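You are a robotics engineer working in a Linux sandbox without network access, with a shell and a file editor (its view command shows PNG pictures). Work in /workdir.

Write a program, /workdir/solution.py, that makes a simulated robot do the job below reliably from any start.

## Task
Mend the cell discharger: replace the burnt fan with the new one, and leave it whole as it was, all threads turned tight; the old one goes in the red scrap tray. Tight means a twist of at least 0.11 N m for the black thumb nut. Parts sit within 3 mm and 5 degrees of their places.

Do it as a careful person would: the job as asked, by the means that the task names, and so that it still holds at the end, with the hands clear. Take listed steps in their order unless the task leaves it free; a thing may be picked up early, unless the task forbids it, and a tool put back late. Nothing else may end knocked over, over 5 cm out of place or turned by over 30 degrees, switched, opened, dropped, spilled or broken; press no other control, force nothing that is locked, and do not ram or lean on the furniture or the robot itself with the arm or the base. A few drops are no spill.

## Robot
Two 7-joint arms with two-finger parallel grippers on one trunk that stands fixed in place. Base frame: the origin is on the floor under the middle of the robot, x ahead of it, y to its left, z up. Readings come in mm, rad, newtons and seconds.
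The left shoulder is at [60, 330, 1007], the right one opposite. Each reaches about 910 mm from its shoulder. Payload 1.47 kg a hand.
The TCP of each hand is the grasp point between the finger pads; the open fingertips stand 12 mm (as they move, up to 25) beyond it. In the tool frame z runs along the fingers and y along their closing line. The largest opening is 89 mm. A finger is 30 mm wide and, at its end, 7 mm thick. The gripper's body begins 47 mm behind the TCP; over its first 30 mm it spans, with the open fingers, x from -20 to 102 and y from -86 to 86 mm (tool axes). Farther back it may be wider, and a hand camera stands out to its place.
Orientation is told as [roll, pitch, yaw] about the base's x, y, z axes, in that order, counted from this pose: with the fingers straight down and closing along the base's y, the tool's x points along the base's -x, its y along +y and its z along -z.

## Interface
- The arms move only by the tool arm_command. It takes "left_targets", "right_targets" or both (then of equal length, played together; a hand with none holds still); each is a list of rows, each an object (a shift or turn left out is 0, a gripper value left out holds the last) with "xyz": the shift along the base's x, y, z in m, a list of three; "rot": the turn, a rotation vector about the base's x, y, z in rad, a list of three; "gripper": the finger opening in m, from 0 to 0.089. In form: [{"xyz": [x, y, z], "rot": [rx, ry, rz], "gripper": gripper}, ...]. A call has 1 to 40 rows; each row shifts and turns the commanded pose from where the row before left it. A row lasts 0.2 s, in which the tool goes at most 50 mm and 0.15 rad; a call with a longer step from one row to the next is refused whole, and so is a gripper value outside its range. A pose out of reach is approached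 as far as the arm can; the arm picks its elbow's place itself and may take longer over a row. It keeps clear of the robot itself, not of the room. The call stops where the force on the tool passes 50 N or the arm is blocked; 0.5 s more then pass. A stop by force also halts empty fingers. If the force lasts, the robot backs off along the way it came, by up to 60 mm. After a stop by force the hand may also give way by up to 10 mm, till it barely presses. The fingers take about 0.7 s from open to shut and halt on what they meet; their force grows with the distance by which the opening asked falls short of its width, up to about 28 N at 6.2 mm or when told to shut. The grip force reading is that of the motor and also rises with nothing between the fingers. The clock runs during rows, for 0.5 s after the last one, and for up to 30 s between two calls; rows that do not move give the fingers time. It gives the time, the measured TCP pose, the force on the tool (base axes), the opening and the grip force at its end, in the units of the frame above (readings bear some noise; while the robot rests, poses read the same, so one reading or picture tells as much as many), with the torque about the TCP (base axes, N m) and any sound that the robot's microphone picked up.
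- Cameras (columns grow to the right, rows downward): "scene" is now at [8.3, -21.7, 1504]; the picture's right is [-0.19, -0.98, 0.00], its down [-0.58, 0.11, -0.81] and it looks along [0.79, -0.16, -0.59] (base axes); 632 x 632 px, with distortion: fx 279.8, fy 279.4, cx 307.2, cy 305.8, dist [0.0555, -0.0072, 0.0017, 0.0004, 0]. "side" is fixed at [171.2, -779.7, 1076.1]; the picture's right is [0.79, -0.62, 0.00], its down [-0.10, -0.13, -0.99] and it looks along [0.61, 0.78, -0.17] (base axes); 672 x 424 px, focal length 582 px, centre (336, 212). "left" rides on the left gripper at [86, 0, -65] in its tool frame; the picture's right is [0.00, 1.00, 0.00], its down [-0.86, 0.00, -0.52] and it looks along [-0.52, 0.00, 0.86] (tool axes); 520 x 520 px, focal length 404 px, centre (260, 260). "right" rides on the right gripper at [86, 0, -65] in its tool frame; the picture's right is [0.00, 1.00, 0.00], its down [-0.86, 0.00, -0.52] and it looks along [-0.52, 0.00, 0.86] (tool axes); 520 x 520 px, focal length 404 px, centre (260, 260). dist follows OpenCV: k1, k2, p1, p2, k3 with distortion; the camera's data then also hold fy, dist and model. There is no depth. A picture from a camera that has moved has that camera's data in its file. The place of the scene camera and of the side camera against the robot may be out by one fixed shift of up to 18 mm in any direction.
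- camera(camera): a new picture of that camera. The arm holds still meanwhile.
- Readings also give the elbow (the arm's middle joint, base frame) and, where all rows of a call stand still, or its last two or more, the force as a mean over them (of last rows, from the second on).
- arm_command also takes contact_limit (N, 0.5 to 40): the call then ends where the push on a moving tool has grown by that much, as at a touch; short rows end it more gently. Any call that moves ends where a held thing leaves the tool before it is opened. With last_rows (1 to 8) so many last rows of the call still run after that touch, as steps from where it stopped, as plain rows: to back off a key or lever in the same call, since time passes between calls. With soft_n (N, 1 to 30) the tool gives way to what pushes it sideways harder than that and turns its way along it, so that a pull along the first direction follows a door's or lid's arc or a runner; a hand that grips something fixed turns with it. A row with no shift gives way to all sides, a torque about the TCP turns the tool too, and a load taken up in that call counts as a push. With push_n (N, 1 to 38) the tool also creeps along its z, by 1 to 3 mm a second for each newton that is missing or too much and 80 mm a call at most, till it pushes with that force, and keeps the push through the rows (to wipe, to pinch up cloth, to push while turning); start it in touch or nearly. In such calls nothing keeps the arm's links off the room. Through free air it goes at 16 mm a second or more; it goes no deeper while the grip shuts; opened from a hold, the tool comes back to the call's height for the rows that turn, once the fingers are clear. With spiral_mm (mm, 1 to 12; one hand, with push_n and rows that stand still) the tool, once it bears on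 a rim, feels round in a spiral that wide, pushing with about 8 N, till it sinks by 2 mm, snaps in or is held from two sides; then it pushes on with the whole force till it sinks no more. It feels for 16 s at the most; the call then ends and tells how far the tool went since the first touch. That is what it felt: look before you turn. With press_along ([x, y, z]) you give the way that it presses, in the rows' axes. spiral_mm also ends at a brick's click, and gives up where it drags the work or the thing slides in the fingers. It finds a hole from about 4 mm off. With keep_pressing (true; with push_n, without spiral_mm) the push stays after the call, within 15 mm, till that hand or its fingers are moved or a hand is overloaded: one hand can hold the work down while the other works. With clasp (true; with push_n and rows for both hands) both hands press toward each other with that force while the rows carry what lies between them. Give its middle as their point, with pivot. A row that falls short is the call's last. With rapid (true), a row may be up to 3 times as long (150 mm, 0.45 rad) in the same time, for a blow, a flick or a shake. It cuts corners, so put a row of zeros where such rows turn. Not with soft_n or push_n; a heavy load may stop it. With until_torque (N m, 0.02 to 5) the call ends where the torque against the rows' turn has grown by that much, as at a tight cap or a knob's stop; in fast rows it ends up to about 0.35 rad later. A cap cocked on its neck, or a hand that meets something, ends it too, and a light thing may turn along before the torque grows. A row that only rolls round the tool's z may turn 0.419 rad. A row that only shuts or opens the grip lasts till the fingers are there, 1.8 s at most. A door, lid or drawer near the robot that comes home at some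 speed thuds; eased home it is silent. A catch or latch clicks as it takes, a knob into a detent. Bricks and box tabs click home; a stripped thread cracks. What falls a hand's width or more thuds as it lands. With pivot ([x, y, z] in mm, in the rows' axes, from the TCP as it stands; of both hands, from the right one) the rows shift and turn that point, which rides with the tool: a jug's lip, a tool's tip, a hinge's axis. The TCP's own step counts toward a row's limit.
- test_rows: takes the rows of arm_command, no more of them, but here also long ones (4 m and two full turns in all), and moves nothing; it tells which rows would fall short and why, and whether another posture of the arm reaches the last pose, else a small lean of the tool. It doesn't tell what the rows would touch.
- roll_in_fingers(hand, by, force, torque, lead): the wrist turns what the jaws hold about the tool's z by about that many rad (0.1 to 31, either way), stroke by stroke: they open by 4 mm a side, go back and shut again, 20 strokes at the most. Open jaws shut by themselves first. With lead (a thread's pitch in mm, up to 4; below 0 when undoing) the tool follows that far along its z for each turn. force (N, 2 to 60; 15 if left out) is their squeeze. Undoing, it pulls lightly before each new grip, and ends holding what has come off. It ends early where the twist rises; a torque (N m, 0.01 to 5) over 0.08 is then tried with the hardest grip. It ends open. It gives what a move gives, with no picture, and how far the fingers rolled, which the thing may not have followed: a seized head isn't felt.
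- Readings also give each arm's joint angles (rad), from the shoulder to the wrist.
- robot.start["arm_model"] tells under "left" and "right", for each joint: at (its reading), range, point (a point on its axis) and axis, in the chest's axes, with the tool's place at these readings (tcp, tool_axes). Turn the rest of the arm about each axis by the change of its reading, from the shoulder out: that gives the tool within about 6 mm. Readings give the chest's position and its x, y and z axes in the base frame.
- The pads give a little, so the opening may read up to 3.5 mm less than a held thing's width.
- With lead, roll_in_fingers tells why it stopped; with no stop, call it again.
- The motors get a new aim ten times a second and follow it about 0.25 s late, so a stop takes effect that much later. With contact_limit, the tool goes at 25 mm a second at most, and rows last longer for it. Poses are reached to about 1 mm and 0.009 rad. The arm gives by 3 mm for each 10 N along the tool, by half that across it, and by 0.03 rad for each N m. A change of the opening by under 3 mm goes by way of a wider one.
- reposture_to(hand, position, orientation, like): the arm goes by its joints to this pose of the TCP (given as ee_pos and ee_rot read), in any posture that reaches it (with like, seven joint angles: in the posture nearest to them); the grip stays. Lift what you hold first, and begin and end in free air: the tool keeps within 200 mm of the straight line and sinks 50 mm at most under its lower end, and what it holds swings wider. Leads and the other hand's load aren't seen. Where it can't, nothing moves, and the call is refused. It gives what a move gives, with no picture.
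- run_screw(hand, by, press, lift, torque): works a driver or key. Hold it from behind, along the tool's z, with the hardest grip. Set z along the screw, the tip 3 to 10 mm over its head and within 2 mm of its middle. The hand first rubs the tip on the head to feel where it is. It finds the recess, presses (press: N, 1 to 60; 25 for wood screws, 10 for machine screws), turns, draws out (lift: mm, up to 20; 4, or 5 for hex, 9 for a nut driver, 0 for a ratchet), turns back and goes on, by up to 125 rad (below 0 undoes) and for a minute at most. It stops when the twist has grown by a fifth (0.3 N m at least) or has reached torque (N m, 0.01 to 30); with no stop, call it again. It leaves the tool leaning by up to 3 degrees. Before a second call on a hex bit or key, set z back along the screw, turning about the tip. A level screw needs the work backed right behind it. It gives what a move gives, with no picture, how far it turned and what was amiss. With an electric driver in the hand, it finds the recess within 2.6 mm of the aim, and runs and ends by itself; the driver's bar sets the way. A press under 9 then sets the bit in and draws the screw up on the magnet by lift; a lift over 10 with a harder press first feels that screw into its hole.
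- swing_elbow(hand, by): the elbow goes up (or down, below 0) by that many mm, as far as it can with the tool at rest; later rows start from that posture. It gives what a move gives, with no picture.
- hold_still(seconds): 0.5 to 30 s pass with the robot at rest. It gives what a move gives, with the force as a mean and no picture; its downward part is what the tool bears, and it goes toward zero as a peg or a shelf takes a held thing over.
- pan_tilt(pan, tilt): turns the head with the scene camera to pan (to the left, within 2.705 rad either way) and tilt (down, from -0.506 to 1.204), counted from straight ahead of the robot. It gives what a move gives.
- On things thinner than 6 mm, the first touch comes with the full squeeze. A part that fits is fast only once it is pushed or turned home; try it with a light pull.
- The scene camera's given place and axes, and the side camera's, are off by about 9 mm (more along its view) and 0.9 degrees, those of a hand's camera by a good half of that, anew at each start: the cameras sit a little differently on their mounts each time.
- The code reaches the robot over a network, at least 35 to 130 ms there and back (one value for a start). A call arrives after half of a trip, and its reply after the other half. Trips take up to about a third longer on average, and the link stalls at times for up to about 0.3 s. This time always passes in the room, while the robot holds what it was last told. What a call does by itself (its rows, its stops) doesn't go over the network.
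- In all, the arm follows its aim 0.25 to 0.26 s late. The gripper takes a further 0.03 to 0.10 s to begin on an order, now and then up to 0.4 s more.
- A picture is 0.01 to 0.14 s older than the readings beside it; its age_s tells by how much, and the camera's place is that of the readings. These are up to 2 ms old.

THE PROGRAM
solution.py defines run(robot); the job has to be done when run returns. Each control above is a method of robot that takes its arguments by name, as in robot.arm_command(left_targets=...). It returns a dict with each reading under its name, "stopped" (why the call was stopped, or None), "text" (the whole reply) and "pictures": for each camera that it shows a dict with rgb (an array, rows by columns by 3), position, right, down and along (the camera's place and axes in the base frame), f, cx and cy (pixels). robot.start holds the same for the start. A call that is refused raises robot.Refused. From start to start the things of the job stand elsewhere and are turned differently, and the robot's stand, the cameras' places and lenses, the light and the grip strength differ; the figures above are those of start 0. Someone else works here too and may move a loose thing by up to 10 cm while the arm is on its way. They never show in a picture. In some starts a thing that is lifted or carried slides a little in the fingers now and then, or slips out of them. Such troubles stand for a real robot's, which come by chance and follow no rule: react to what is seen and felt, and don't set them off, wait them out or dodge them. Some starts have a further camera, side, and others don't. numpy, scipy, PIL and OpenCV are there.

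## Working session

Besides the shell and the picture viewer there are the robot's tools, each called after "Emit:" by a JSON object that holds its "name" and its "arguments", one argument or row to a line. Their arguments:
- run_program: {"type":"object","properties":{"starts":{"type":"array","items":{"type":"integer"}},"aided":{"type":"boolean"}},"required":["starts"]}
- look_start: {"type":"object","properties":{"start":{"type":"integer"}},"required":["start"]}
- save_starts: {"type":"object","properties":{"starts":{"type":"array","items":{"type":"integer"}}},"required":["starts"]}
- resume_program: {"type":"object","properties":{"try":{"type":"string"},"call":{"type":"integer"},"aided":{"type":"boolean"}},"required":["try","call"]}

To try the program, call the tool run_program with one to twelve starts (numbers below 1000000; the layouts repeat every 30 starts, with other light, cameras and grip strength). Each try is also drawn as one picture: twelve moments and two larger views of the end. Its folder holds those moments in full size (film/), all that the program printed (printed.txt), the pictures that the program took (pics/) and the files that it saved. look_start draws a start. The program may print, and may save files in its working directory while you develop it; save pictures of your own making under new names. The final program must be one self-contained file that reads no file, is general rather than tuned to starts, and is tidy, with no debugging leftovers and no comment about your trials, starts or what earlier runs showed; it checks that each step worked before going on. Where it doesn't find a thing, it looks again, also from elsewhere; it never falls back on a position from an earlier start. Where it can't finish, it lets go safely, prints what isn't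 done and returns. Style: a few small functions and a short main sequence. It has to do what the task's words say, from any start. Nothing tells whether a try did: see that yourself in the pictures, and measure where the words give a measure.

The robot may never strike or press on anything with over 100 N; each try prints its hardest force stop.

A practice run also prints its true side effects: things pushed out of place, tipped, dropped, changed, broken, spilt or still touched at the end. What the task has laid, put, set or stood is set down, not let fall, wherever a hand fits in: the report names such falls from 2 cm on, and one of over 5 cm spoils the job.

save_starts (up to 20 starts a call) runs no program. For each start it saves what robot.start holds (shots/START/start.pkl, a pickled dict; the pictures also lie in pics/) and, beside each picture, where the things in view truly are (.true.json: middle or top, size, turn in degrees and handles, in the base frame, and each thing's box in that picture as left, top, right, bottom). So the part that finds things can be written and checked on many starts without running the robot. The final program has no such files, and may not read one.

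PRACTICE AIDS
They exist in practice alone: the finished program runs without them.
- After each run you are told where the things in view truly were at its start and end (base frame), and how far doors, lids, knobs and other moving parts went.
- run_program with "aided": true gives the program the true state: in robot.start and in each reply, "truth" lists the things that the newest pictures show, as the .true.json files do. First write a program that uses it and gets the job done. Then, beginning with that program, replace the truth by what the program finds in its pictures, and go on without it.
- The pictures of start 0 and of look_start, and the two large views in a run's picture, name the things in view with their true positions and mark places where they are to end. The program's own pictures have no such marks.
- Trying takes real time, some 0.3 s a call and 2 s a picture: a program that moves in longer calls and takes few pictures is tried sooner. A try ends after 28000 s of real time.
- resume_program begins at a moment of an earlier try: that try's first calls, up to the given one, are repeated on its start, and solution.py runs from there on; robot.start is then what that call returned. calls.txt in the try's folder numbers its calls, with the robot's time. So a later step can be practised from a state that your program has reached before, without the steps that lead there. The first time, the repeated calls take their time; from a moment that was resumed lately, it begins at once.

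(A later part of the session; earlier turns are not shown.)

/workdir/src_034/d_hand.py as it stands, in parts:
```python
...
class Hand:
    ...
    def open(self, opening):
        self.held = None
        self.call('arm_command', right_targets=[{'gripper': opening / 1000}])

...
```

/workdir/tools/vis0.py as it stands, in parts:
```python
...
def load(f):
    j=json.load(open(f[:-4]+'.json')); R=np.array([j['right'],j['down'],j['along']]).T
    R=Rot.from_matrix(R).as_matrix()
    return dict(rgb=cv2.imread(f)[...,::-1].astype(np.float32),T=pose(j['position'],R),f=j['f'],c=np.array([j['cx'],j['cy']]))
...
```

Emit:
{"name": "run_program", "arguments": {
  "starts": [500,501,502,503,504,505,506,507,508,509,510,511],
  "aided": false
}}

```text
start 500: the program ran to its end; ended at 1314 s after 427 calls; force stops 0; side effects: none; picture: runs/035_start500/film.png
truly, at the start (base frame, mm): cell discharger middle [681.0, -77.0, 798.0], turned -59.0 degrees; new fan middle [768.0, -264.0, 750.0], turned 88.0 degrees; dust filter middle [694.0, -98.0, 836.0], turned -59.0 degrees; fan guard middle [694.0, -98.0, 844.0], turned -59.0 degrees; black thumb nut middle [666.0, -92.0, 855.0], turned -59.0 degrees; black thumb nut middle [721.0, -105.0, 855.0], turned -59.0 degrees; burnt fan middle [694.0, -98.0, 822.0], turned -59.0 degrees; scrap top [719.0, 139.0, 744.0], turned -125.0 degrees
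truly, at the end (base frame, mm): cell discharger middle [681.0, -81.0, 798.0], turned -60.0 degrees; new fan middle [694.0, -102.0, 822.0], turned -61.0 degrees; dust filter middle [694.0, -102.0, 836.0], turned -60.0 degrees; fan guard middle [693.0, -102.0, 844.0], turned -60.0 degrees; black thumb nut middle [666.0, -95.0, 855.0], turned -155.0 degrees; black thumb nut middle [721.0, -109.0, 855.0], turned -102.0 degrees; burnt fan middle [723.0, 141.0, 754.0], turned -55.0 degrees; scrap top [719.0, 139.0, 744.0], turned -125.0 degrees; discharger leaflet middle [949.0, -267.0, 873.0], turned -90.0 degrees
put_on: the dust filter is not as it was seen

start 501: the program ran to its end; ended at 1184 s after 376 calls; force stops 0; side effects: none; picture: runs/035_start501/film.png
truly, at the start (base frame, mm): cell discharger middle [682.0, -91.0, 798.0], turned -108.0 degrees; new fan middle [718.0, -275.0, 750.0], turned 13.0 degrees; dust filter middle [675.0, -114.0, 836.0], turned -108.0 degrees; fan guard middle [675.0, -114.0, 844.0], turned -108.0 degrees; black thumb nut middle [662.0, -89.0, 855.0], turned -108.0 degrees; black thumb nut middle [688.0, -140.0, 855.0], turned -108.0 degrees; burnt fan middle [675.0, -114.0, 822.0], turned -108.0 degrees; scrap top [677.0, 112.0, 744.0], turned -110.0 degrees; red scrap tray middle [677.0, 112.0, 754.0], turned -110.0 degrees
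truly, at the end (base frame, mm): cell discharger middle [680.0, -91.0, 798.0], turned -105.0 degrees; new fan middle [674.0, -115.0, 822.0], turned -106.0 degrees; dust filter middle [674.0, -115.0, 836.0], turned -105.0 degrees; fan guard middle [674.0, -115.0, 844.0], turned -105.0 degrees; black thumb nut middle [659.0, -90.0, 855.0], turned -27.0 degrees; black thumb nut middle [687.0, -139.0, 855.0], turned -1.0 degrees; burnt fan middle [679.0, 113.0, 754.0], turned -54.0 degrees; scrap top [677.0, 112.0, 744.0], turned -110.0 degrees; discharger leaflet middle [894.0, -322.0, 873.0], turned -89.0 degrees

start 502: the program ran to its end; ended at 1159 s after 335 calls; force stops 0; side effects: none; picture: runs/035_start502/film.png
truly, at the start (base frame, mm): cell discharger middle [673.0, -114.0, 798.0], turned -56.0 degrees; new fan middle [677.0, -319.0, 750.0], turned 126.0 degrees; dust filter middle [688.0, -135.0, 836.0], turned -56.0 degrees; fan guard middle [688.0, -135.0, 844.0], turned -56.0 degrees; black thumb nut middle [660.0, -129.0, 855.0], turned -56.0 degrees; black thumb nut middle [715.0, -140.0, 855.0], turned -56.0 degrees; burnt fan middle [688.0, -135.0, 822.0], turned -56.0 degrees; scrap top [689.0, 114.0, 744.0], turned -94.0 degrees
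truly, at the end (base frame, mm): cell discharger middle [674.0, -114.0, 798.0], turned -56.0 degrees; new fan middle [688.0, -134.0, 822.0], turned -56.0 degrees; dust filter middle [688.0, -134.0, 836.0], turned -56.0 degrees; fan guard middle [688.0, -134.0, 844.0], turned -56.0 degrees; black thumb nut middle [660.0, -129.0, 855.0], turned -98.0 degrees; black thumb nut middle [716.0, -140.0, 855.0], turned -94.0 degrees; burnt fan middle [690.0, 116.0, 754.0], turned -55.0 degrees; scrap top [689.0, 114.0, 744.0], turned -94.0 degrees; discharger leaflet middle [889.0, -272.0, 873.0], turned -90.0 degrees

start 503: the program ran to its end; ended at 1980 s after 613 calls; force stops 0; side effects: dc nut0 on the floor; picture: runs/035_start503/film.png
truly, at the start (base frame, mm): cell discharger middle [681.0, -144.0, 798.0], turned -66.0 degrees; new fan middle [689.0, -335.0, 750.0], turned -129.0 degrees; dust filter middle [691.0, -167.0, 836.0], turned -66.0 degrees; fan guard middle [691.0, -167.0, 844.0], turned -66.0 degrees; black thumb nut middle [665.0, -157.0, 855.0], turned -66.0 degrees; black thumb nut middle [718.0, -177.0, 855.0], turned -66.0 degrees; burnt fan middle [691.0, -167.0, 822.0], turned -66.0 degrees; scrap top [672.0, 63.0, 744.0], turned -112.0 degrees
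truly, at the end (base frame, mm): cell discharger middle [681.0, -146.0, 798.0], turned -66.0 degrees; new fan middle [691.0, -168.0, 822.0], turned -65.0 degrees; dust filter middle [692.0, -169.0, 836.0], turned -66.0 degrees; fan guard middle [691.0, -168.0, 844.0], turned -66.0 degrees; black thumb nut middle [883.0, -496.0, 9.0], turned 169.0 degrees; black thumb nut middle [718.0, -178.0, 855.0], turned -105.0 degrees; burnt fan middle [675.0, 65.0, 754.0], turned -57.0 degrees; scrap top [672.0, 63.0, 744.0], turned -112.0 degrees; red scrap tray middle [672.0, 63.0, 754.0], turned -112.0 degrees; discharger leaflet middle [949.0, -367.0, 873.0], turned -90.0 degrees
screw_on: the nut is not screwed down tight
screw_on: the thumb nut is not to be seen
screw_on: the thumb nut is not to be seen
screw_on: the thumb nut is not to be seen
screw_on: the thumb nut is not to be seen
screw_on: the thumb nut is not to be seen
screw_on: the thumb nut is not to be seen
screw_on: the thumb nut is not to be seen
screw_on: the thumb nut is not to be seen
screw_on: the thumb nut is not to be seen
Not done: screw_on thumb nut

start 504: the program ran to its end; ended at 1240 s after 379 calls; force stops 0; side effects: none; picture: runs/035_start504/film.png
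truly, at the start (base frame, mm): cell discharger middle [722.0, -121.0, 798.0], turned -95.0 degrees; new fan middle [764.0, -264.0, 750.0], turned 43.0 degrees; dust filter middle [719.0, -146.0, 836.0], turned -95.0 degrees; fan guard middle [719.0, -146.0, 844.0], turned -95.0 degrees; black thumb nut middle [701.0, -124.0, 855.0], turned -95.0 degrees; black thumb nut middle [737.0, -168.0, 855.0], turned -95.0 degrees; burnt fan middle [719.0, -146.0, 822.0], turned -95.0 degrees; scrap top [724.0, 125.0, 744.0], turned -82.0 degrees
truly, at the end (base frame, mm): cell discharger middle [720.0, -122.0, 798.0], turned -96.0 degrees; new fan middle [718.0, -146.0, 822.0], turned -96.0 degrees; dust filter middle [718.0, -146.0, 836.0], turned -96.0 degrees; fan guard middle [718.0, -146.0, 844.0], turned -96.0 degrees; black thumb nut middle [700.0, -124.0, 855.0], turned -17.0 degrees; black thumb nut middle [736.0, -168.0, 855.0], turned -142.0 degrees; burnt fan middle [726.0, 126.0, 754.0], turned -55.0 degrees; scrap top [724.0, 125.0, 744.0], turned -82.0 degrees; discharger leaflet middle [949.0, -317.0, 873.0], turned -90.0 degrees

start 505: the program ran to its end; ended at 1231 s after 385 calls; force stops 0; side effects: none; picture: runs/035_start505/film.png
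truly, at the start (base frame, mm): cell discharger middle [660.0, -145.0, 798.0], turned -101.0 degrees; new fan middle [663.0, -366.0, 750.0], turned -118.0 degrees; dust filter middle [656.0, -170.0, 836.0], turned -101.0 degrees; fan guard middle [656.0, -170.0, 844.0], turned -101.0 degrees; black thumb nut middle [640.0, -146.0, 855.0], turned -101.0 degrees; black thumb nut middle [671.0, -193.0, 855.0], turned -101.0 degrees; burnt fan middle [656.0, -170.0, 822.0], turned -101.0 degrees; scrap top [676.0, 91.0, 744.0], turned -102.0 degrees
truly, at the end (base frame, mm): cell discharger middle [653.0, -147.0, 798.0], turned -101.0 degrees; new fan middle [649.0, -172.0, 822.0], turned -101.0 degrees; dust filter middle [649.0, -172.0, 836.0], turned -101.0 degrees; fan guard middle [649.0, -172.0, 844.0], turned -101.0 degrees; black thumb nut middle [633.0, -149.0, 855.0], turned 22.0 degrees; black thumb nut middle [665.0, -195.0, 855.0], turned -22.0 degrees; burnt fan middle [678.0, 93.0, 754.0], turned -56.0 degrees; scrap top [676.0, 91.0, 744.0], turned -102.0 degrees; discharger leaflet middle [899.0, -317.0, 873.0], turned -90.0 degrees; red scrap tray middle [676.0, 91.0, 754.0], turned -102.0 degrees
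take_off: the thumb nut left the fingers
take_off: the arm stopped: stopped in row 1 (right hand): the held thing left the tool; the commanded pose is now the measured one

start 506: the program ran to its end; ended at 1204 s after 346 calls; force stops 0; side effects: none; picture: runs/035_start506/film.png
truly, at the start (base frame, mm): cell discharger middle [689.0, -107.0, 798.0], turned -68.0 degrees; new fan middle [564.0, -203.0, 750.0], turned 3.0 degrees; dust filter middle [699.0, -131.0, 836.0], turned -68.0 degrees; fan guard middle [699.0, -131.0, 844.0], turned -68.0 degrees; black thumb nut middle [673.0, -119.0, 855.0], turned -68.0 degrees; black thumb nut middle [725.0, -142.0, 855.0], turned -68.0 degrees; burnt fan middle [699.0, -131.0, 822.0], turned -68.0 degrees; scrap top [605.0, 94.0, 744.0], turned -103.0 degrees; red scrap tray middle [605.0, 94.0, 754.0], turned -103.0 degrees
truly, at the end (base frame, mm): cell discharger middle [689.0, -108.0, 798.0], turned -69.0 degrees; new fan middle [698.0, -131.0, 822.0], turned -69.0 degrees; dust filter middle [698.0, -131.0, 836.0], turned -69.0 degrees; fan guard middle [698.0, -131.0, 844.0], turned -69.0 degrees; black thumb nut middle [672.0, -120.0, 855.0], turned -65.0 degrees; black thumb nut middle [724.0, -142.0, 855.0], turned -98.0 degrees; burnt fan middle [608.0, 96.0, 754.0], turned -52.0 degrees; scrap top [605.0, 94.0, 744.0], turned -103.0 degrees; discharger leaflet middle [899.0, -317.0, 873.0], turned -90.0 degrees; red scrap tray middle [605.0, 94.0, 754.0], turned -103.0 degrees
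put_on: the fingers missed the fan guard

start 507: the program ran to its end; ended at 1230 s after 414 calls; force stops 0; side effects: none; picture: runs/035_start507/film.png
truly, at the start (base frame, mm): cell discharger middle [686.0, -109.0, 798.0], turned -72.0 degrees; new fan middle [551.0, -173.0, 750.0], turned -60.0 degrees; dust filter middle [694.0, -133.0, 836.0], turned -72.0 degrees; fan guard middle [694.0, -133.0, 844.0], turned -72.0 degrees; black thumb nut middle [669.0, -120.0, 855.0], turned -72.0 degrees; black thumb nut middle [719.0, -145.0, 855.0], turned -72.0 degrees; burnt fan middle [694.0, -133.0, 822.0], turned -72.0 degrees; scrap top [690.0, 142.0, 744.0], turned -101.0 degrees; red scrap tray middle [690.0, 142.0, 754.0], turned -101.0 degrees
truly, at the end (base frame, mm): cell discharger middle [685.0, -110.0, 798.0], turned -71.0 degrees; new fan middle [693.0, -134.0, 822.0], turned -71.0 degrees; dust filter middle [693.0, -133.0, 836.0], turned -71.0 degrees; fan guard middle [693.0, -134.0, 844.0], turned -71.0 degrees; black thumb nut middle [667.0, -121.0, 855.0], turned -157.0 degrees; black thumb nut middle [718.0, -146.0, 855.0], turned -103.0 degrees; burnt fan middle [692.0, 143.0, 754.0], turned -53.0 degrees; scrap top [690.0, 143.0, 744.0], turned -101.0 degrees; discharger leaflet middle [899.0, -267.0, 873.0], turned -90.0 degrees
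screw_on: the thumb nut left the fingers

start 508: the program ran to its end; ended at 1210 s after 370 calls; force stops 0; side effects: none; picture: runs/035_start508/film.png
truly, at the start (base frame, mm): cell discharger middle [739.0, -208.0, 798.0], turned -100.0 degrees; new fan middle [688.0, -384.0, 750.0], turned -56.0 degrees; dust filter middle [735.0, -233.0, 836.0], turned -100.0 degrees; fan guard middle [735.0, -233.0, 844.0], turned -100.0 degrees; black thumb nut middle [719.0, -210.0, 855.0], turned -100.0 degrees; black thumb nut middle [751.0, -256.0, 855.0], turned -100.0 degrees; burnt fan middle [735.0, -233.0, 822.0], turned -100.0 degrees; scrap top [782.0, 12.0, 744.0], turned -81.0 degrees
truly, at the end (base frame, mm): cell discharger middle [739.0, -210.0, 798.0], turned -101.0 degrees; new fan middle [735.0, -235.0, 822.0], turned -100.0 degrees; dust filter middle [735.0, -235.0, 836.0], turned -101.0 degrees; fan guard middle [735.0, -234.0, 844.0], turned -101.0 degrees; black thumb nut middle [719.0, -211.0, 855.0], turned 56.0 degrees; black thumb nut middle [751.0, -258.0, 855.0], turned -108.0 degrees; burnt fan middle [784.0, 14.0, 754.0], turned -64.0 degrees; scrap top [782.0, 12.0, 744.0], turned -81.0 degrees; red scrap tray middle [782.0, 12.0, 754.0], turned -81.0 degrees
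screw_on: the thumb nut is not as it was seen

start 509: the program ran to its end; ended at 1228 s after 390 calls; force stops 0; side effects: none; picture: runs/035_start509/film.png
truly, at the start (base frame, mm): cell discharger middle [712.0, -178.0, 798.0], turned -92.0 degrees; new fan middle [718.0, -466.0, 750.0], turned 21.0 degrees; dust filter middle [711.0, -203.0, 836.0], turned -92.0 degrees; fan guard middle [711.0, -203.0, 844.0], turned -92.0 degrees; black thumb nut middle [692.0, -182.0, 855.0], turned -92.0 degrees; black thumb nut middle [730.0, -223.0, 855.0], turned -92.0 degrees; burnt fan middle [711.0, -203.0, 822.0], turned -92.0 degrees; scrap top [725.0, 13.0, 744.0], turned -78.0 degrees; red scrap tray middle [725.0, 13.0, 754.0], turned -78.0 degrees
truly, at the end (base frame, mm): cell discharger middle [710.0, -178.0, 798.0], turned -91.0 degrees; new fan middle [709.0, -204.0, 822.0], turned -91.0 degrees; dust filter middle [710.0, -204.0, 836.0], turned -91.0 degrees; fan guard middle [709.0, -203.0, 844.0], turned -91.0 degrees; black thumb nut middle [690.0, -183.0, 855.0], turned -11.0 degrees; black thumb nut middle [729.0, -224.0, 855.0], turned -136.0 degrees; burnt fan middle [725.0, 13.0, 754.0], turned -63.0 degrees; scrap top [725.0, 13.0, 744.0], turned -78.0 degrees; red scrap tray middle [725.0, 13.0, 754.0], turned -78.0 degrees

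start 510: the program ran to its end; ended at 1221 s after 380 calls; force stops 0; side effects: none; picture: runs/035_start510/film.png
truly, at the start (base frame, mm): cell discharger middle [678.0, -58.0, 798.0], turned -95.0 degrees; new fan middle [793.0, -269.0, 750.0], turned 75.0 degrees; dust filter middle [676.0, -83.0, 836.0], turned -95.0 degrees; fan guard middle [676.0, -83.0, 844.0], turned -95.0 degrees; black thumb nut middle [658.0, -61.0, 855.0], turned -95.0 degrees; black thumb nut middle [694.0, -104.0, 855.0], turned -95.0 degrees; burnt fan middle [676.0, -83.0, 822.0], turned -95.0 degrees; scrap top [703.0, 132.0, 744.0], turned -68.0 degrees
truly, at the end (base frame, mm): cell discharger middle [677.0, -58.0, 798.0], turned -95.0 degrees; new fan middle [675.0, -83.0, 822.0], turned -95.0 degrees; dust filter middle [674.0, -83.0, 836.0], turned -95.0 degrees; fan guard middle [675.0, -84.0, 844.0], turned -95.0 degrees; black thumb nut middle [656.0, -62.0, 855.0], turned 15.0 degrees; black thumb nut middle [693.0, -105.0, 855.0], turned -11.0 degrees; burnt fan middle [705.0, 133.0, 754.0], turned -54.0 degrees; scrap top [703.0, 132.0, 744.0], turned -68.0 degrees; discharger leaflet middle [949.0, -267.0, 873.0], turned -90.0 degrees

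start 511: the program ran to its end; ended at 1146 s after 326 calls; force stops 0; side effects: none; picture: runs/035_start511/film.png
truly, at the start (base frame, mm): cell discharger middle [703.0, -94.0, 798.0], turned -94.0 degrees; new fan middle [730.0, -284.0, 750.0], turned -132.0 degrees; dust filter middle [701.0, -119.0, 836.0], turned -94.0 degrees; fan guard middle [701.0, -119.0, 844.0], turned -94.0 degrees; black thumb nut middle [682.0, -98.0, 855.0], turned -94.0 degrees; black thumb nut middle [719.0, -141.0, 855.0], turned -94.0 degrees; burnt fan middle [701.0, -119.0, 822.0], turned -94.0 degrees; scrap top [739.0, 125.0, 744.0], turned -75.0 degrees; red scrap tray middle [739.0, 125.0, 754.0], turned -75.0 degrees
truly, at the end (base frame, mm): cell discharger middle [702.0, -95.0, 798.0], turned -94.0 degrees; new fan middle [700.0, -121.0, 822.0], turned -94.0 degrees; dust filter middle [700.0, -121.0, 836.0], turned -94.0 degrees; fan guard middle [700.0, -120.0, 844.0], turned -94.0 degrees; black thumb nut middle [682.0, -99.0, 855.0], turned 60.0 degrees; black thumb nut middle [718.0, -142.0, 855.0], turned -13.0 degrees; burnt fan middle [741.0, 126.0, 754.0], turned -56.0 degrees; scrap top [739.0, 125.0, 744.0], turned -75.0 degrees
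```

```bash
cd /workdir && md5sum solution.py && ls runs/035_start503 && cat runs/035_start503/printed.txt && wc -l runs/035_start503/calls.txt && ls runs/035_start503/pics | wc -l && head -c 1500 runs/035_start503/calls.txt && grep -n "roll_in" runs/035_start503/calls.txt | cut -c1-250
```

```text
b492164d1c0c31f34ccc5e95ed6178c7  solution.py
calls.txt
film
film.png
pics
printed.txt
solution.py
screw_on: the nut is not screwed down tight
screw_on: the thumb nut is not to be seen
screw_on: the thumb nut is not to be seen
screw_on: the thumb nut is not to be seen
screw_on: the thumb nut is not to be seen
screw_on: the thumb nut is not to be seen
screw_on: the thumb nut is not to be seen
screw_on: the thumb nut is not to be seen
screw_on: the thumb nut is not to be seen
screw_on: the thumb nut is not to be seen
Not done: screw_on thumb nut
613 runs/035_start503/calls.txt
488
1 2.9 s arm_command
2 6.5 s reposture_to
3 8.3 s arm_command
4 8.3 s camera
5 10.5 s arm_command
6 10.5 s camera
7 13.7 s arm_command
8 13.7 s camera
9 18.5 s arm_command
10 18.6 s camera
11 21.9 s arm_command
12 22.0 s camera
13 24.7 s arm_command
14 24.8 s camera
15 27.5 s arm_command
16 27.6 s camera
17 30.3 s arm_command
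18 30.4 s camera
19 33.3 s arm_command
20 33.3 s camera
21 38.3 s arm_command
22 39.9 s arm_command
23 39.9 s camera
24 45.8 s arm_command
25 47.4 s arm_command
26 47.4 s camera
27 48.6 s arm_command
28 49.8 s arm_command
29 49.8 s camera
30 51.2 s arm_command
31 51.2 s camera
32 52.4 s arm_command
33 52.4 s camera
34 54.8 s arm_command
35 54.8 s camera
36 56.0 s arm_command
37 56.0 s camera
38 57.2 s arm_command
39 57.2 s camera
40 120.4 s roll_in_fingers
41 192.4 s roll_in_fingers
42 236.3 s roll_in_fingers
43 238.0 s arm_command
44 243.9 s arm_command
45 249.1 s arm_command
46 249.1 s camera
47 251.3 s arm_command
48 253.6 s arm_command
49 254.5 s arm_command
50 256.2 s arm_command
51 257.8 s arm_command
52 259.3 s arm_command
53 260.1 s reposture_to
54 262.0 s arm_command
55 263.6 s arm_command
56 263.6 s camera
57 264.9 s arm_command
58 266.2 s arm_command
59 266.2 s camera
60 267.8 s arm_command
61 267.8 s camera
62 270.3 s arm_command
63 270.4 s camera
64 271.5 s arm_command
65 271.6 s camera
66 272.7 s arm_command
67 272.8 s camera
68 273.9 s arm_command
69 274.0 s camera
70 337.3 s roll_in_fingers
71 408.8 s roll_in_fingers
72 452.0 s roll_in_fin40:40 120.4 s roll_in_fingers
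41:41 192.4 s roll_in_fingers
42:42 236.3 s roll_in_fingers
70:70 337.3 s roll_in_fingers
71:71 408.8 s roll_in_fingers
72:72 452.0 s roll_in_fingers
296:296 851.5 s roll_in_fingers
297:297 920.9 s roll_in_fingers
298:298 939.6 s roll_in_fingers
299:299 951.2 s roll_in_fingers
337:337 1016.4 s roll_in_fingers
338:338 1035.1 s roll_in_fingers
339:339 1037.1 s roll_in_fingers
340:340 1039.1 s roll_in_fingers
341:341 1041.2 s roll_in_fingers
342:342 1043.2 s roll_in_fingers
```

View /workdir/runs/035_start503/film.png

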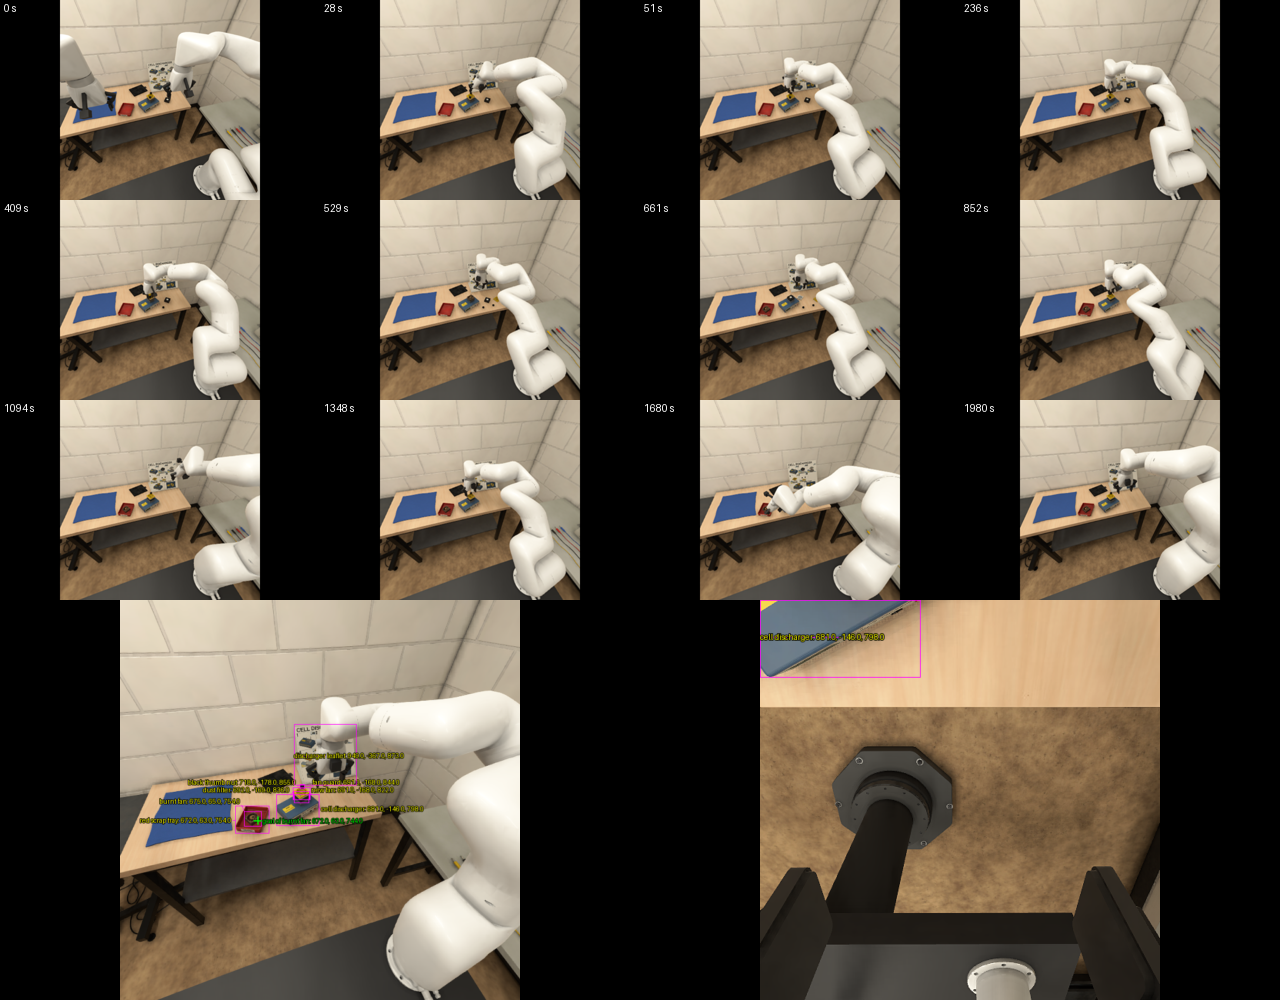

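```bash
cd /workdir && sed -n 275,360p runs/035_start503/calls.txt | tr '\n' ';'; echo; ls runs/035_start503/pics | grep png | tr '\n' ' '; ls runs/035_start503/film; cat tools/mont.py; cat src/z_dev.py
```

```text
275 770.6 s camera;276 772.6 s arm_command;277 774.9 s arm_command;278 777.2 s arm_command;279 778.8 s arm_command;280 778.9 s camera;281 780.3 s arm_command;282 780.4 s camera;283 781.5 s arm_command;284 781.6 s camera;285 782.7 s arm_command;286 782.8 s camera;287 783.9 s arm_command;288 783.9 s camera;289 785.1 s arm_command;290 785.1 s camera;291 786.3 s arm_command;292 788.3 s arm_command;293 788.3 s camera;294 789.4 s arm_command;295 789.5 s camera;296 851.5 s roll_in_fingers;297 920.9 s roll_in_fingers;298 939.6 s roll_in_fingers;299 951.2 s roll_in_fingers;300 953.0 s arm_command;301 954.9 s arm_command;302 955.7 s reposture_to;303 957.7 s arm_command;304 959.2 s arm_command;305 959.2 s camera;306 961.8 s arm_command;307 961.9 s camera;308 968.0 s arm_command;309 973.3 s arm_command;310 973.4 s camera;311 973.4 s camera;312 975.0 s arm_command;313 975.0 s camera;314 977.6 s arm_command;315 977.6 s camera;316 978.8 s arm_command;317 978.8 s camera;318 980.0 s arm_command;319 980.0 s camera;320 981.0 s arm_command;321 981.0 s camera;322 982.8 s arm_command;323 985.1 s arm_command;324 988.2 s arm_command;325 989.8 s arm_command;326 989.8 s camera;327 991.3 s arm_command;328 991.4 s camera;329 992.5 s arm_command;330 992.5 s camera;331 994.4 s arm_command;332 994.5 s camera;333 995.6 s arm_command;334 995.6 s camera;335 996.8 s arm_command;336 996.8 s camera;337 1016.4 s roll_in_fingers;338 1035.1 s roll_in_fingers;339 1037.1 s roll_in_fingers;340 1039.1 s roll_in_fingers;341 1041.2 s roll_in_fingers;342 1043.2 s roll_in_fingers;343 1045.0 s arm_command;344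 1046.9 s arm_command;345 1047.8 s reposture_to;346 1049.7 s arm_command;347 1051.2 s arm_command;348 1051.3 s camera;349 1053.3 s arm_command;350 1054.0 s reposture_to;351 1056.0 s arm_command;352 1057.5 s arm_command;353 1057.6 s camera;354 1059.6 s arm_command;355 1059.6 s camera;356 1064.3 s arm_command;357 1064.4 s camera;358 1074.3 s arm_command;359 1074.3 s camera;360 1078.9 s arm_command;
000_left.png 000_right.png 000_scene.png 000_side.png 005_right.png 007_right.png 010_right.png 012_right.png 015_right.png 017_right.png 020_right.png 022_right.png 025_right.png 029_right.png 033_right.png 036_right.png 039_right.png 041_right.png 043_right.png 045_right.png 048_right.png 059_right.png 070_right.png 073_right.png 075_right.png 077_right.png 079_right.png 081_right.png 083_right.png 093_right.png 104_right.png 107_right.png 109_right.png 111_right.png 113_right.png 117_right.png 126_right.png 129_right.png 131_right.png 133_right.png 135_right.png 137_right.png 142_right.png 149_right.png 152_right.png 155_right.png 157_right.png 160_right.png 162_right.png 166_right.png 173_right.png 175_right.png 178_right.png 181_right.png 182_right.png 184_right.png 186_right.png 188_right.png 193_right.png 195_right.png 198_right.png 200_right.png 206_right.png 208_right.png 212_right.png 213_right.png 215_right.png 217_right.png 219_right.png 221_right.png 223_right.png 225_right.png 230_right.png 232_right.png 234_right.png 236_right.png 238_right.png 240_right.png 244_right.png 249_right.png 251_right.png 254_right.png 255_right.png 257_right.png 259_right.png 261_right.png 266_right.png 268_right.png 270_right.png 272_right.png 275_right.png 277_right.png 280_right.png 285_right.png 287_right.png 290_right.png 291_right.png 293_right.png 295_right.png 297_right.png 299_right.png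 301_right.png 307_right.png 309_right.png 311_right.png 313_right.png 315_right.png 317_right.png 320_right.png 322_right.png 334_right.png 336_right.png 340_right.png 341_right.png 343_right.png 345_right.png 347_right.png 349_right.png 351_right.png 356_right.png 358_right.png 360_right.png 362_right.png 364_right.png 366_right.png 379_right.png 384_right.png 386_right.png 388_right.png 390_right.png 392_right.png 394_right.png 397_right.png 399_right.png 401_right.png 403_right.png 405_right.png 407_right.png 412_right.png 415_right.png 417_right.png 419_right.png 421_right.png 423_right.png 425_right.png 427_right.png 429_right.png 432_right.png 434_right.png 436_right.png 441_right.png 443_right.png 445_right.png 447_right.png 449_right.png 452_right.png 454_right.png 456_right.png 458_right.png 460_right.png 462_right.png 464_right.png 466_right.png 468_right.png 474_right.png 476_right.png 478_right.png 480_right.png 482_right.png 484_right.png 486_right.png 488_right.png 490_right.png 492_right.png 495_right.png 497_right.png 502_right.png 504_right.png 506_right.png 508_right.png 510_right.png 512_right.png 514_right.png 516_right.png 519_right.png 521_right.png 523_right.png 525_right.png 527_right.png 532_right.png 534_right.png 536_right.png 538_right.png 540_right.png 543_right.png 545_right.png 547_right.png 549_right.png 551_right.png 553_right.png 555_right.png 557_right.png 559_right.png 564_right.png 566_right.png 568_right.png 571_right.png 573_right.png 575_right.png 577_right.png 579_right.png 581_right.png 583_right.png 585_right.png 587_right.png 589_right.png 591_right.png 596_right.png 599_right.png 601_right.png 603_right.png 605_right.png 607_right.png 609_right.png 611_right.png 613_right.png 615_right.png 617_right.png 619_right.png 621_right.png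 624_right.png 629_right.png 631_right.png 633_right.png 635_right.png 637_right.png 639_right.png 641_right.png 643_right.png 645_right.png 647_right.png 649_right.png 651_right.png 654_right.png 00_0s.png
01_28s.png
02_51s.png
03_236s.png
04_409s.png
05_529s.png
06_661s.png
07_852s.png
08_1094s.png
09_1348s.png
10_1680s.png
11_1980s.png
import sys
from PIL import Image,ImageDraw
out=sys.argv[1]; cols=int(sys.argv[2]); size=int(sys.argv[3]); fs=sys.argv[4:]
ims=[Image.open(f).convert('RGB') for f in fs]
h=max(int(size*i.height/i.width) for i in ims)
rows=(len(ims)+cols-1)//cols
M=Image.new('RGB',(cols*size,rows*h))
for k,(i,f) in enumerate(zip(ims,fs)):
    j=i.resize((size,int(size*i.height/i.width)),Image.LANCZOS)
    ImageDraw.Draw(j).text((3,3),f[-40:],fill=(0,255,0))
    M.paste(j,((k%cols)*size,(k//cols)*h))
M.save(out)


# ======== development logging
import re as _re, traceback as _tb, inspect as _ins, time as _time
np.set_printoptions(precision=2, suppress=True, linewidth=250)
def log(*a):
    with open('log.txt', 'a') as f: print(*a, file=f)
import warnings; warnings.simplefilter('ignore')
def _show(T): return None if T is None else np.r_[T[:3, 3], Rot.from_matrix(T[:3, :3]).as_euler('xyz', degrees=True)]
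def _who(): return '>'.join([f.function for f in _ins.stack(0)[2:9] if f.function[0] not in '_<' and f.function not in ('persist', 'run', 'call', 'w')][:4][::-1])
_N = [0, 0]
_call0, _look0, _best0, _check0, _persist0, _run0, _over0, _above0 = Hand.call, Hand.look, best, Hand.check_hold, persist, run, Bench.over_stack, Hand.above
def _call(s, control, **kw):
    try: return _call0(s, control, **kw)
    finally:
        r = s.reply; _N[0] += 1
        ex = [_re.sub(r'the force on the tool changed.*', 'touch', l)[:220] for l in r['text'].split('\n') if not l.startswith(('left_', 'right_', 'chest', 'head', 'time_s', 'strokes', 'right joints', 'left joints'))]
        log(f'#{_N[0]}', _who(), *[f'{a}={b}' for a, b in kw.items() if a in ('contact_limit', 'by', 'torque', 'push_n')], r['right_ee_pos'], r['right_ee_rot'], 'F', r['right_ft_force'], 'o', r['right_opening'], 'j', *[round(r['right_joint angles'][k], 1) for k in (2, 4, 6)], 't', r['time_s'], *ex)
def _look(s):
    v = _look0(s); _N[0] += 1; _N[1] += 1; log(f'#{_N[0]}', _who(), f'PIC{_N[1]}', v.tool[:3, 3]); return v
def best(fits, least=0.5):
    fits = list(fits); top = sorted(fits, key=lambda f: -f[1]); log('   FIT', _who(), *[f'{_show(f[0])} s{f[1]:.2f}' for f in top[:1]], [round(float(f[1]), 2) for f in top[1:4]]); return _best0(fits, least)
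def _check(s, view):
    old = s.hold; r = _check0(s, view)
    if DEV == 'pull' and _ins.stack(0)[1].function == 'slip_on':
        k = _D[id(s.held)] = _D.get(id(s.held), 0) + 1
        if k in (2, 3) and (not s.held.turns or s.held.name[0] == 'ndf'[int(abs(s.robot.start['right_ee_pos'][1]) * 10) % 3]): log('   FORCED'); r = False
    if DEV == 'catch' and _ins.stack(0)[1].function == 'slip_on' and not s.held.turns:
        k = _D[id(s.held)] = _D.get(id(s.held), 0) + 1
        if k == 3: s.call('arm_command', right_targets=[{'rot': [0, 0, -0.1]}] * 6, push_n=6)
        if k in (2, 3): log('   FORCED'); r = False
    if s.hold is not old: log('   SLID', s.held.name, _show(inv(old) @ s.hold))
    return r
def _above(s, goal):
    r = _above0(s, goal); log('   ABOVE', _who(), f'{r:.1f}'); return r
def _over(s):
    v = _over0(s); log('   DEVICE', _show(s.device)); return v
def persist(b, step, *a):
    log('==STEP', step.__name__, *[p.name for p in a])
    _D.update(bench=b, step=step.__name__, count=_D.get('count', 0))
    r = _persist0(b, step, *a)
    if step is survey and r:
        log('   SKEW', _show(b.hand.skew), 'label', _show(b.label.seat), 'mount', b.hand.mount[:3, 3])
        cv2.imwrite('room.png', np.uint8(np.clip(b.room * 3 + 60 * (b.room > 0), 0, 255))[::-1, ::-1])
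        import pickle; pickle.dump(dict(skew=b.hand.skew, device=b.device, label=b.label.seat, room=b.room, slope=b.slope, floor=b.floor, fan=b.fan.frame, tray=b.tray.frame), open('state.pkl', 'wb'))
        if DEV == 'survey': raise KeyboardInterrupt
    return r
def _init(s, *a): log('!!TROUBLE', *a); Exception.__init__(s, *a)
Trouble.__init__ = _init
Hand.call, Hand.look, Hand.check_hold, Bench.over_stack, Hand.above = _call, _look, _check, _over, _above
def _drop(b, nut, lean, turn, height):
    take(b, nut); h = b.hand; points = b.obstacles(nut)
    for place in b.free_places(nut)[5:]:
        stand = nut.tipped(b.lying(nut, place @ level(yaw=bearing(place) + turn)), -lean); tool = raised(stand, height) @ inv(h.hold)
        if b.fits_in(tool, nut, points, 25): break
    b.go(tool); h.open(40); h.move(raised(h.tool, 60)); nut.frame = b.lying(nut, nut.frame)
    r = h.robot.camera(camera='scene'); log('DROPPED', lean, turn, height, [(t['centre'], t['tilt']) for t in r.get('truth', []) if 'nut' in t['name'] and t['centre'][2] < 850])
def _nutdrop(robot):
    b = Bench(robot); nut = b.nuts[0]; persist(b, survey)
    for a in ((1.35, 0, 14), (0.3, 0, 50), (0.6, 0.3, 50), (0.9, -0.3, 40), (0, 0, 100), (0.4, 0, 100)):
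        if not persist(b, lambda b, n: _drop(b, n, *a), nut): break
    persist(b, screw_on, nut); withdraw(b)
_travel0 = Hand.travel; _D = {}
def _travel(s, goal, height, opening=None):
    part, b = s.held, _D.get('bench')
    if DEV == 'drops' and part and b and _D.get((_D['step'], id(part))) is None and _D['count'] < 4:
        rng = _D.setdefault('rng', np.random.default_rng(int(abs(s.robot.start['right_ee_pos'][0]) * 10 + b.device[0, 3] * 10)))
        _D[_D['step'], id(part)] = 1
        if rng.random() < (0.45 if part.turns else 0.2):
            s.rise(height); a, z = s.tool, raised(goal, height - goal[2, 3])
            near, far = sorted((a, z), key=lambda f: apart(f, b.device)); d = rng.uniform(0, 120)
            at = near.copy(); at[:2, 3] += unit((far - near)[:2, 3]) * d
            s.move(at); s.open(part.width + 8); part.frame = raised(part.frame, -200); _D['count'] += 1; s.robot.hold_still(seconds=2)
            r = s.robot.camera(camera='scene')
            log('DROPPED', part.name, 'at %.0f' % d, 'device', b.device[:3, 3], [(t['centre'], t['tilt']) for t in r.get('truth', []) if t['name'].endswith(part.name)])
            raise Trouble('dropped')
    return _travel0(s, goal, height, opening)
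Hand.travel = _travel
def run(robot):
    try: (_nutdrop if DEV == 'nutdrop' else _run0)(robot)
    except KeyboardInterrupt: pass
    except Exception: log(_tb.format_exc()); print(_tb.format_exc()[-400:])
```

```bash
cd /workdir && P=runs/035_start503/pics; python - <<'E'
import json,numpy as np
for n in (307,309,311,313,315,317,320,322,334,336,340,341,343,345,347,349,351,356,358,360,362,364,366,379):
    d=json.load(open(f'runs/035_start503/pics/{n:03d}_right.json'))
    print(n,np.round(d['position'],1),np.round(d['along'],3), {k:v for k,v in d.items() if k in('time_s','age_s')})
E
python tools/mont.py /tmp/m503.png 4 400 $P/{349,351,356,358,360,362,364,366,379}_right.png $P/{317,320,322}_right.png
```

```text
307 [ 768.7 -133.4  950.7] [-0.47  -0.215 -0.856] {'age_s': 0.046}
309 [ 794.6 -143.   950.9] [-0.469 -0.219 -0.856] {'age_s': 0.045}
311 [ 796.1 -143.1  950.9] [-0.471 -0.215 -0.856] {'age_s': 0.021}
313 [ 796.1 -143.1  950.9] [-0.471 -0.215 -0.856] {'age_s': 0.041}
315 [ 794.9 -142.8  951.8] [-0.47  -0.215 -0.856] {'age_s': 0.028}
317 [ 796.  -143.4  951.9] [-0.471 -0.214 -0.856] {'age_s': 0.024}
320 [ 795.7 -143.2  944.4] [-0.471 -0.213 -0.856] {'age_s': 0.051}
322 [ 795.7 -143.2  944.4] [-0.471 -0.213 -0.856] {'age_s': 0.041}
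334 [ 768.6 -133.8  951.4] [-0.47  -0.212 -0.857] {'age_s': 0.044}
336 [ 541.4 -362.6 1019.2] [-0.006  0.002 -1.   ] {'age_s': 0.023}
340 [ 686.9 -334.7  856.1] [-0.475 -0.208 -0.855] {'age_s': 0.035}
341 [ 686.9 -334.7  856.1] [-0.475 -0.208 -0.855] {'age_s': 0.048}
343 [ 689.2 -334.1  849.9] [-0.474 -0.208 -0.856] {'age_s': 0.033}
345 [ 687.5 -332.8  833.4] [-0.474 -0.208 -0.855] {'age_s': 0.039}
347 [ 689.6 -332.1  831.8] [-0.474 -0.208 -0.855] {'age_s': 0.022}
349 [ 689.2 -333.1  832.2] [-0.474 -0.208 -0.856] {'age_s': 0.042}
351 [ 689.2 -333.3  831.6] [-0.476 -0.215 -0.853] {'age_s': 0.029}
356 [ 768.9 -132.7  952.2] [-0.468 -0.211 -0.858] {'age_s': 0.022}
358 [ 742.7 -124.3  950.2] [-0.47  -0.211 -0.857] {'age_s': 0.024}
360 [ 743.3 -122.4  951.3] [-0.47  -0.211 -0.857] {'age_s': 0.044}
362 [ 742.9 -123.3  944.4] [-0.471 -0.212 -0.856] {'age_s': 0.035}
364 [ 743.  -122.3  947. ] [-0.466 -0.21  -0.859] {'age_s': 0.028}
366 [ 742.8 -123.4  946. ] [-0.466 -0.21  -0.859] {'age_s': 0.024}
379 [ 768.4 -132.4  950.6] [-0.469 -0.211 -0.858] {'age_s': 0.041}
```

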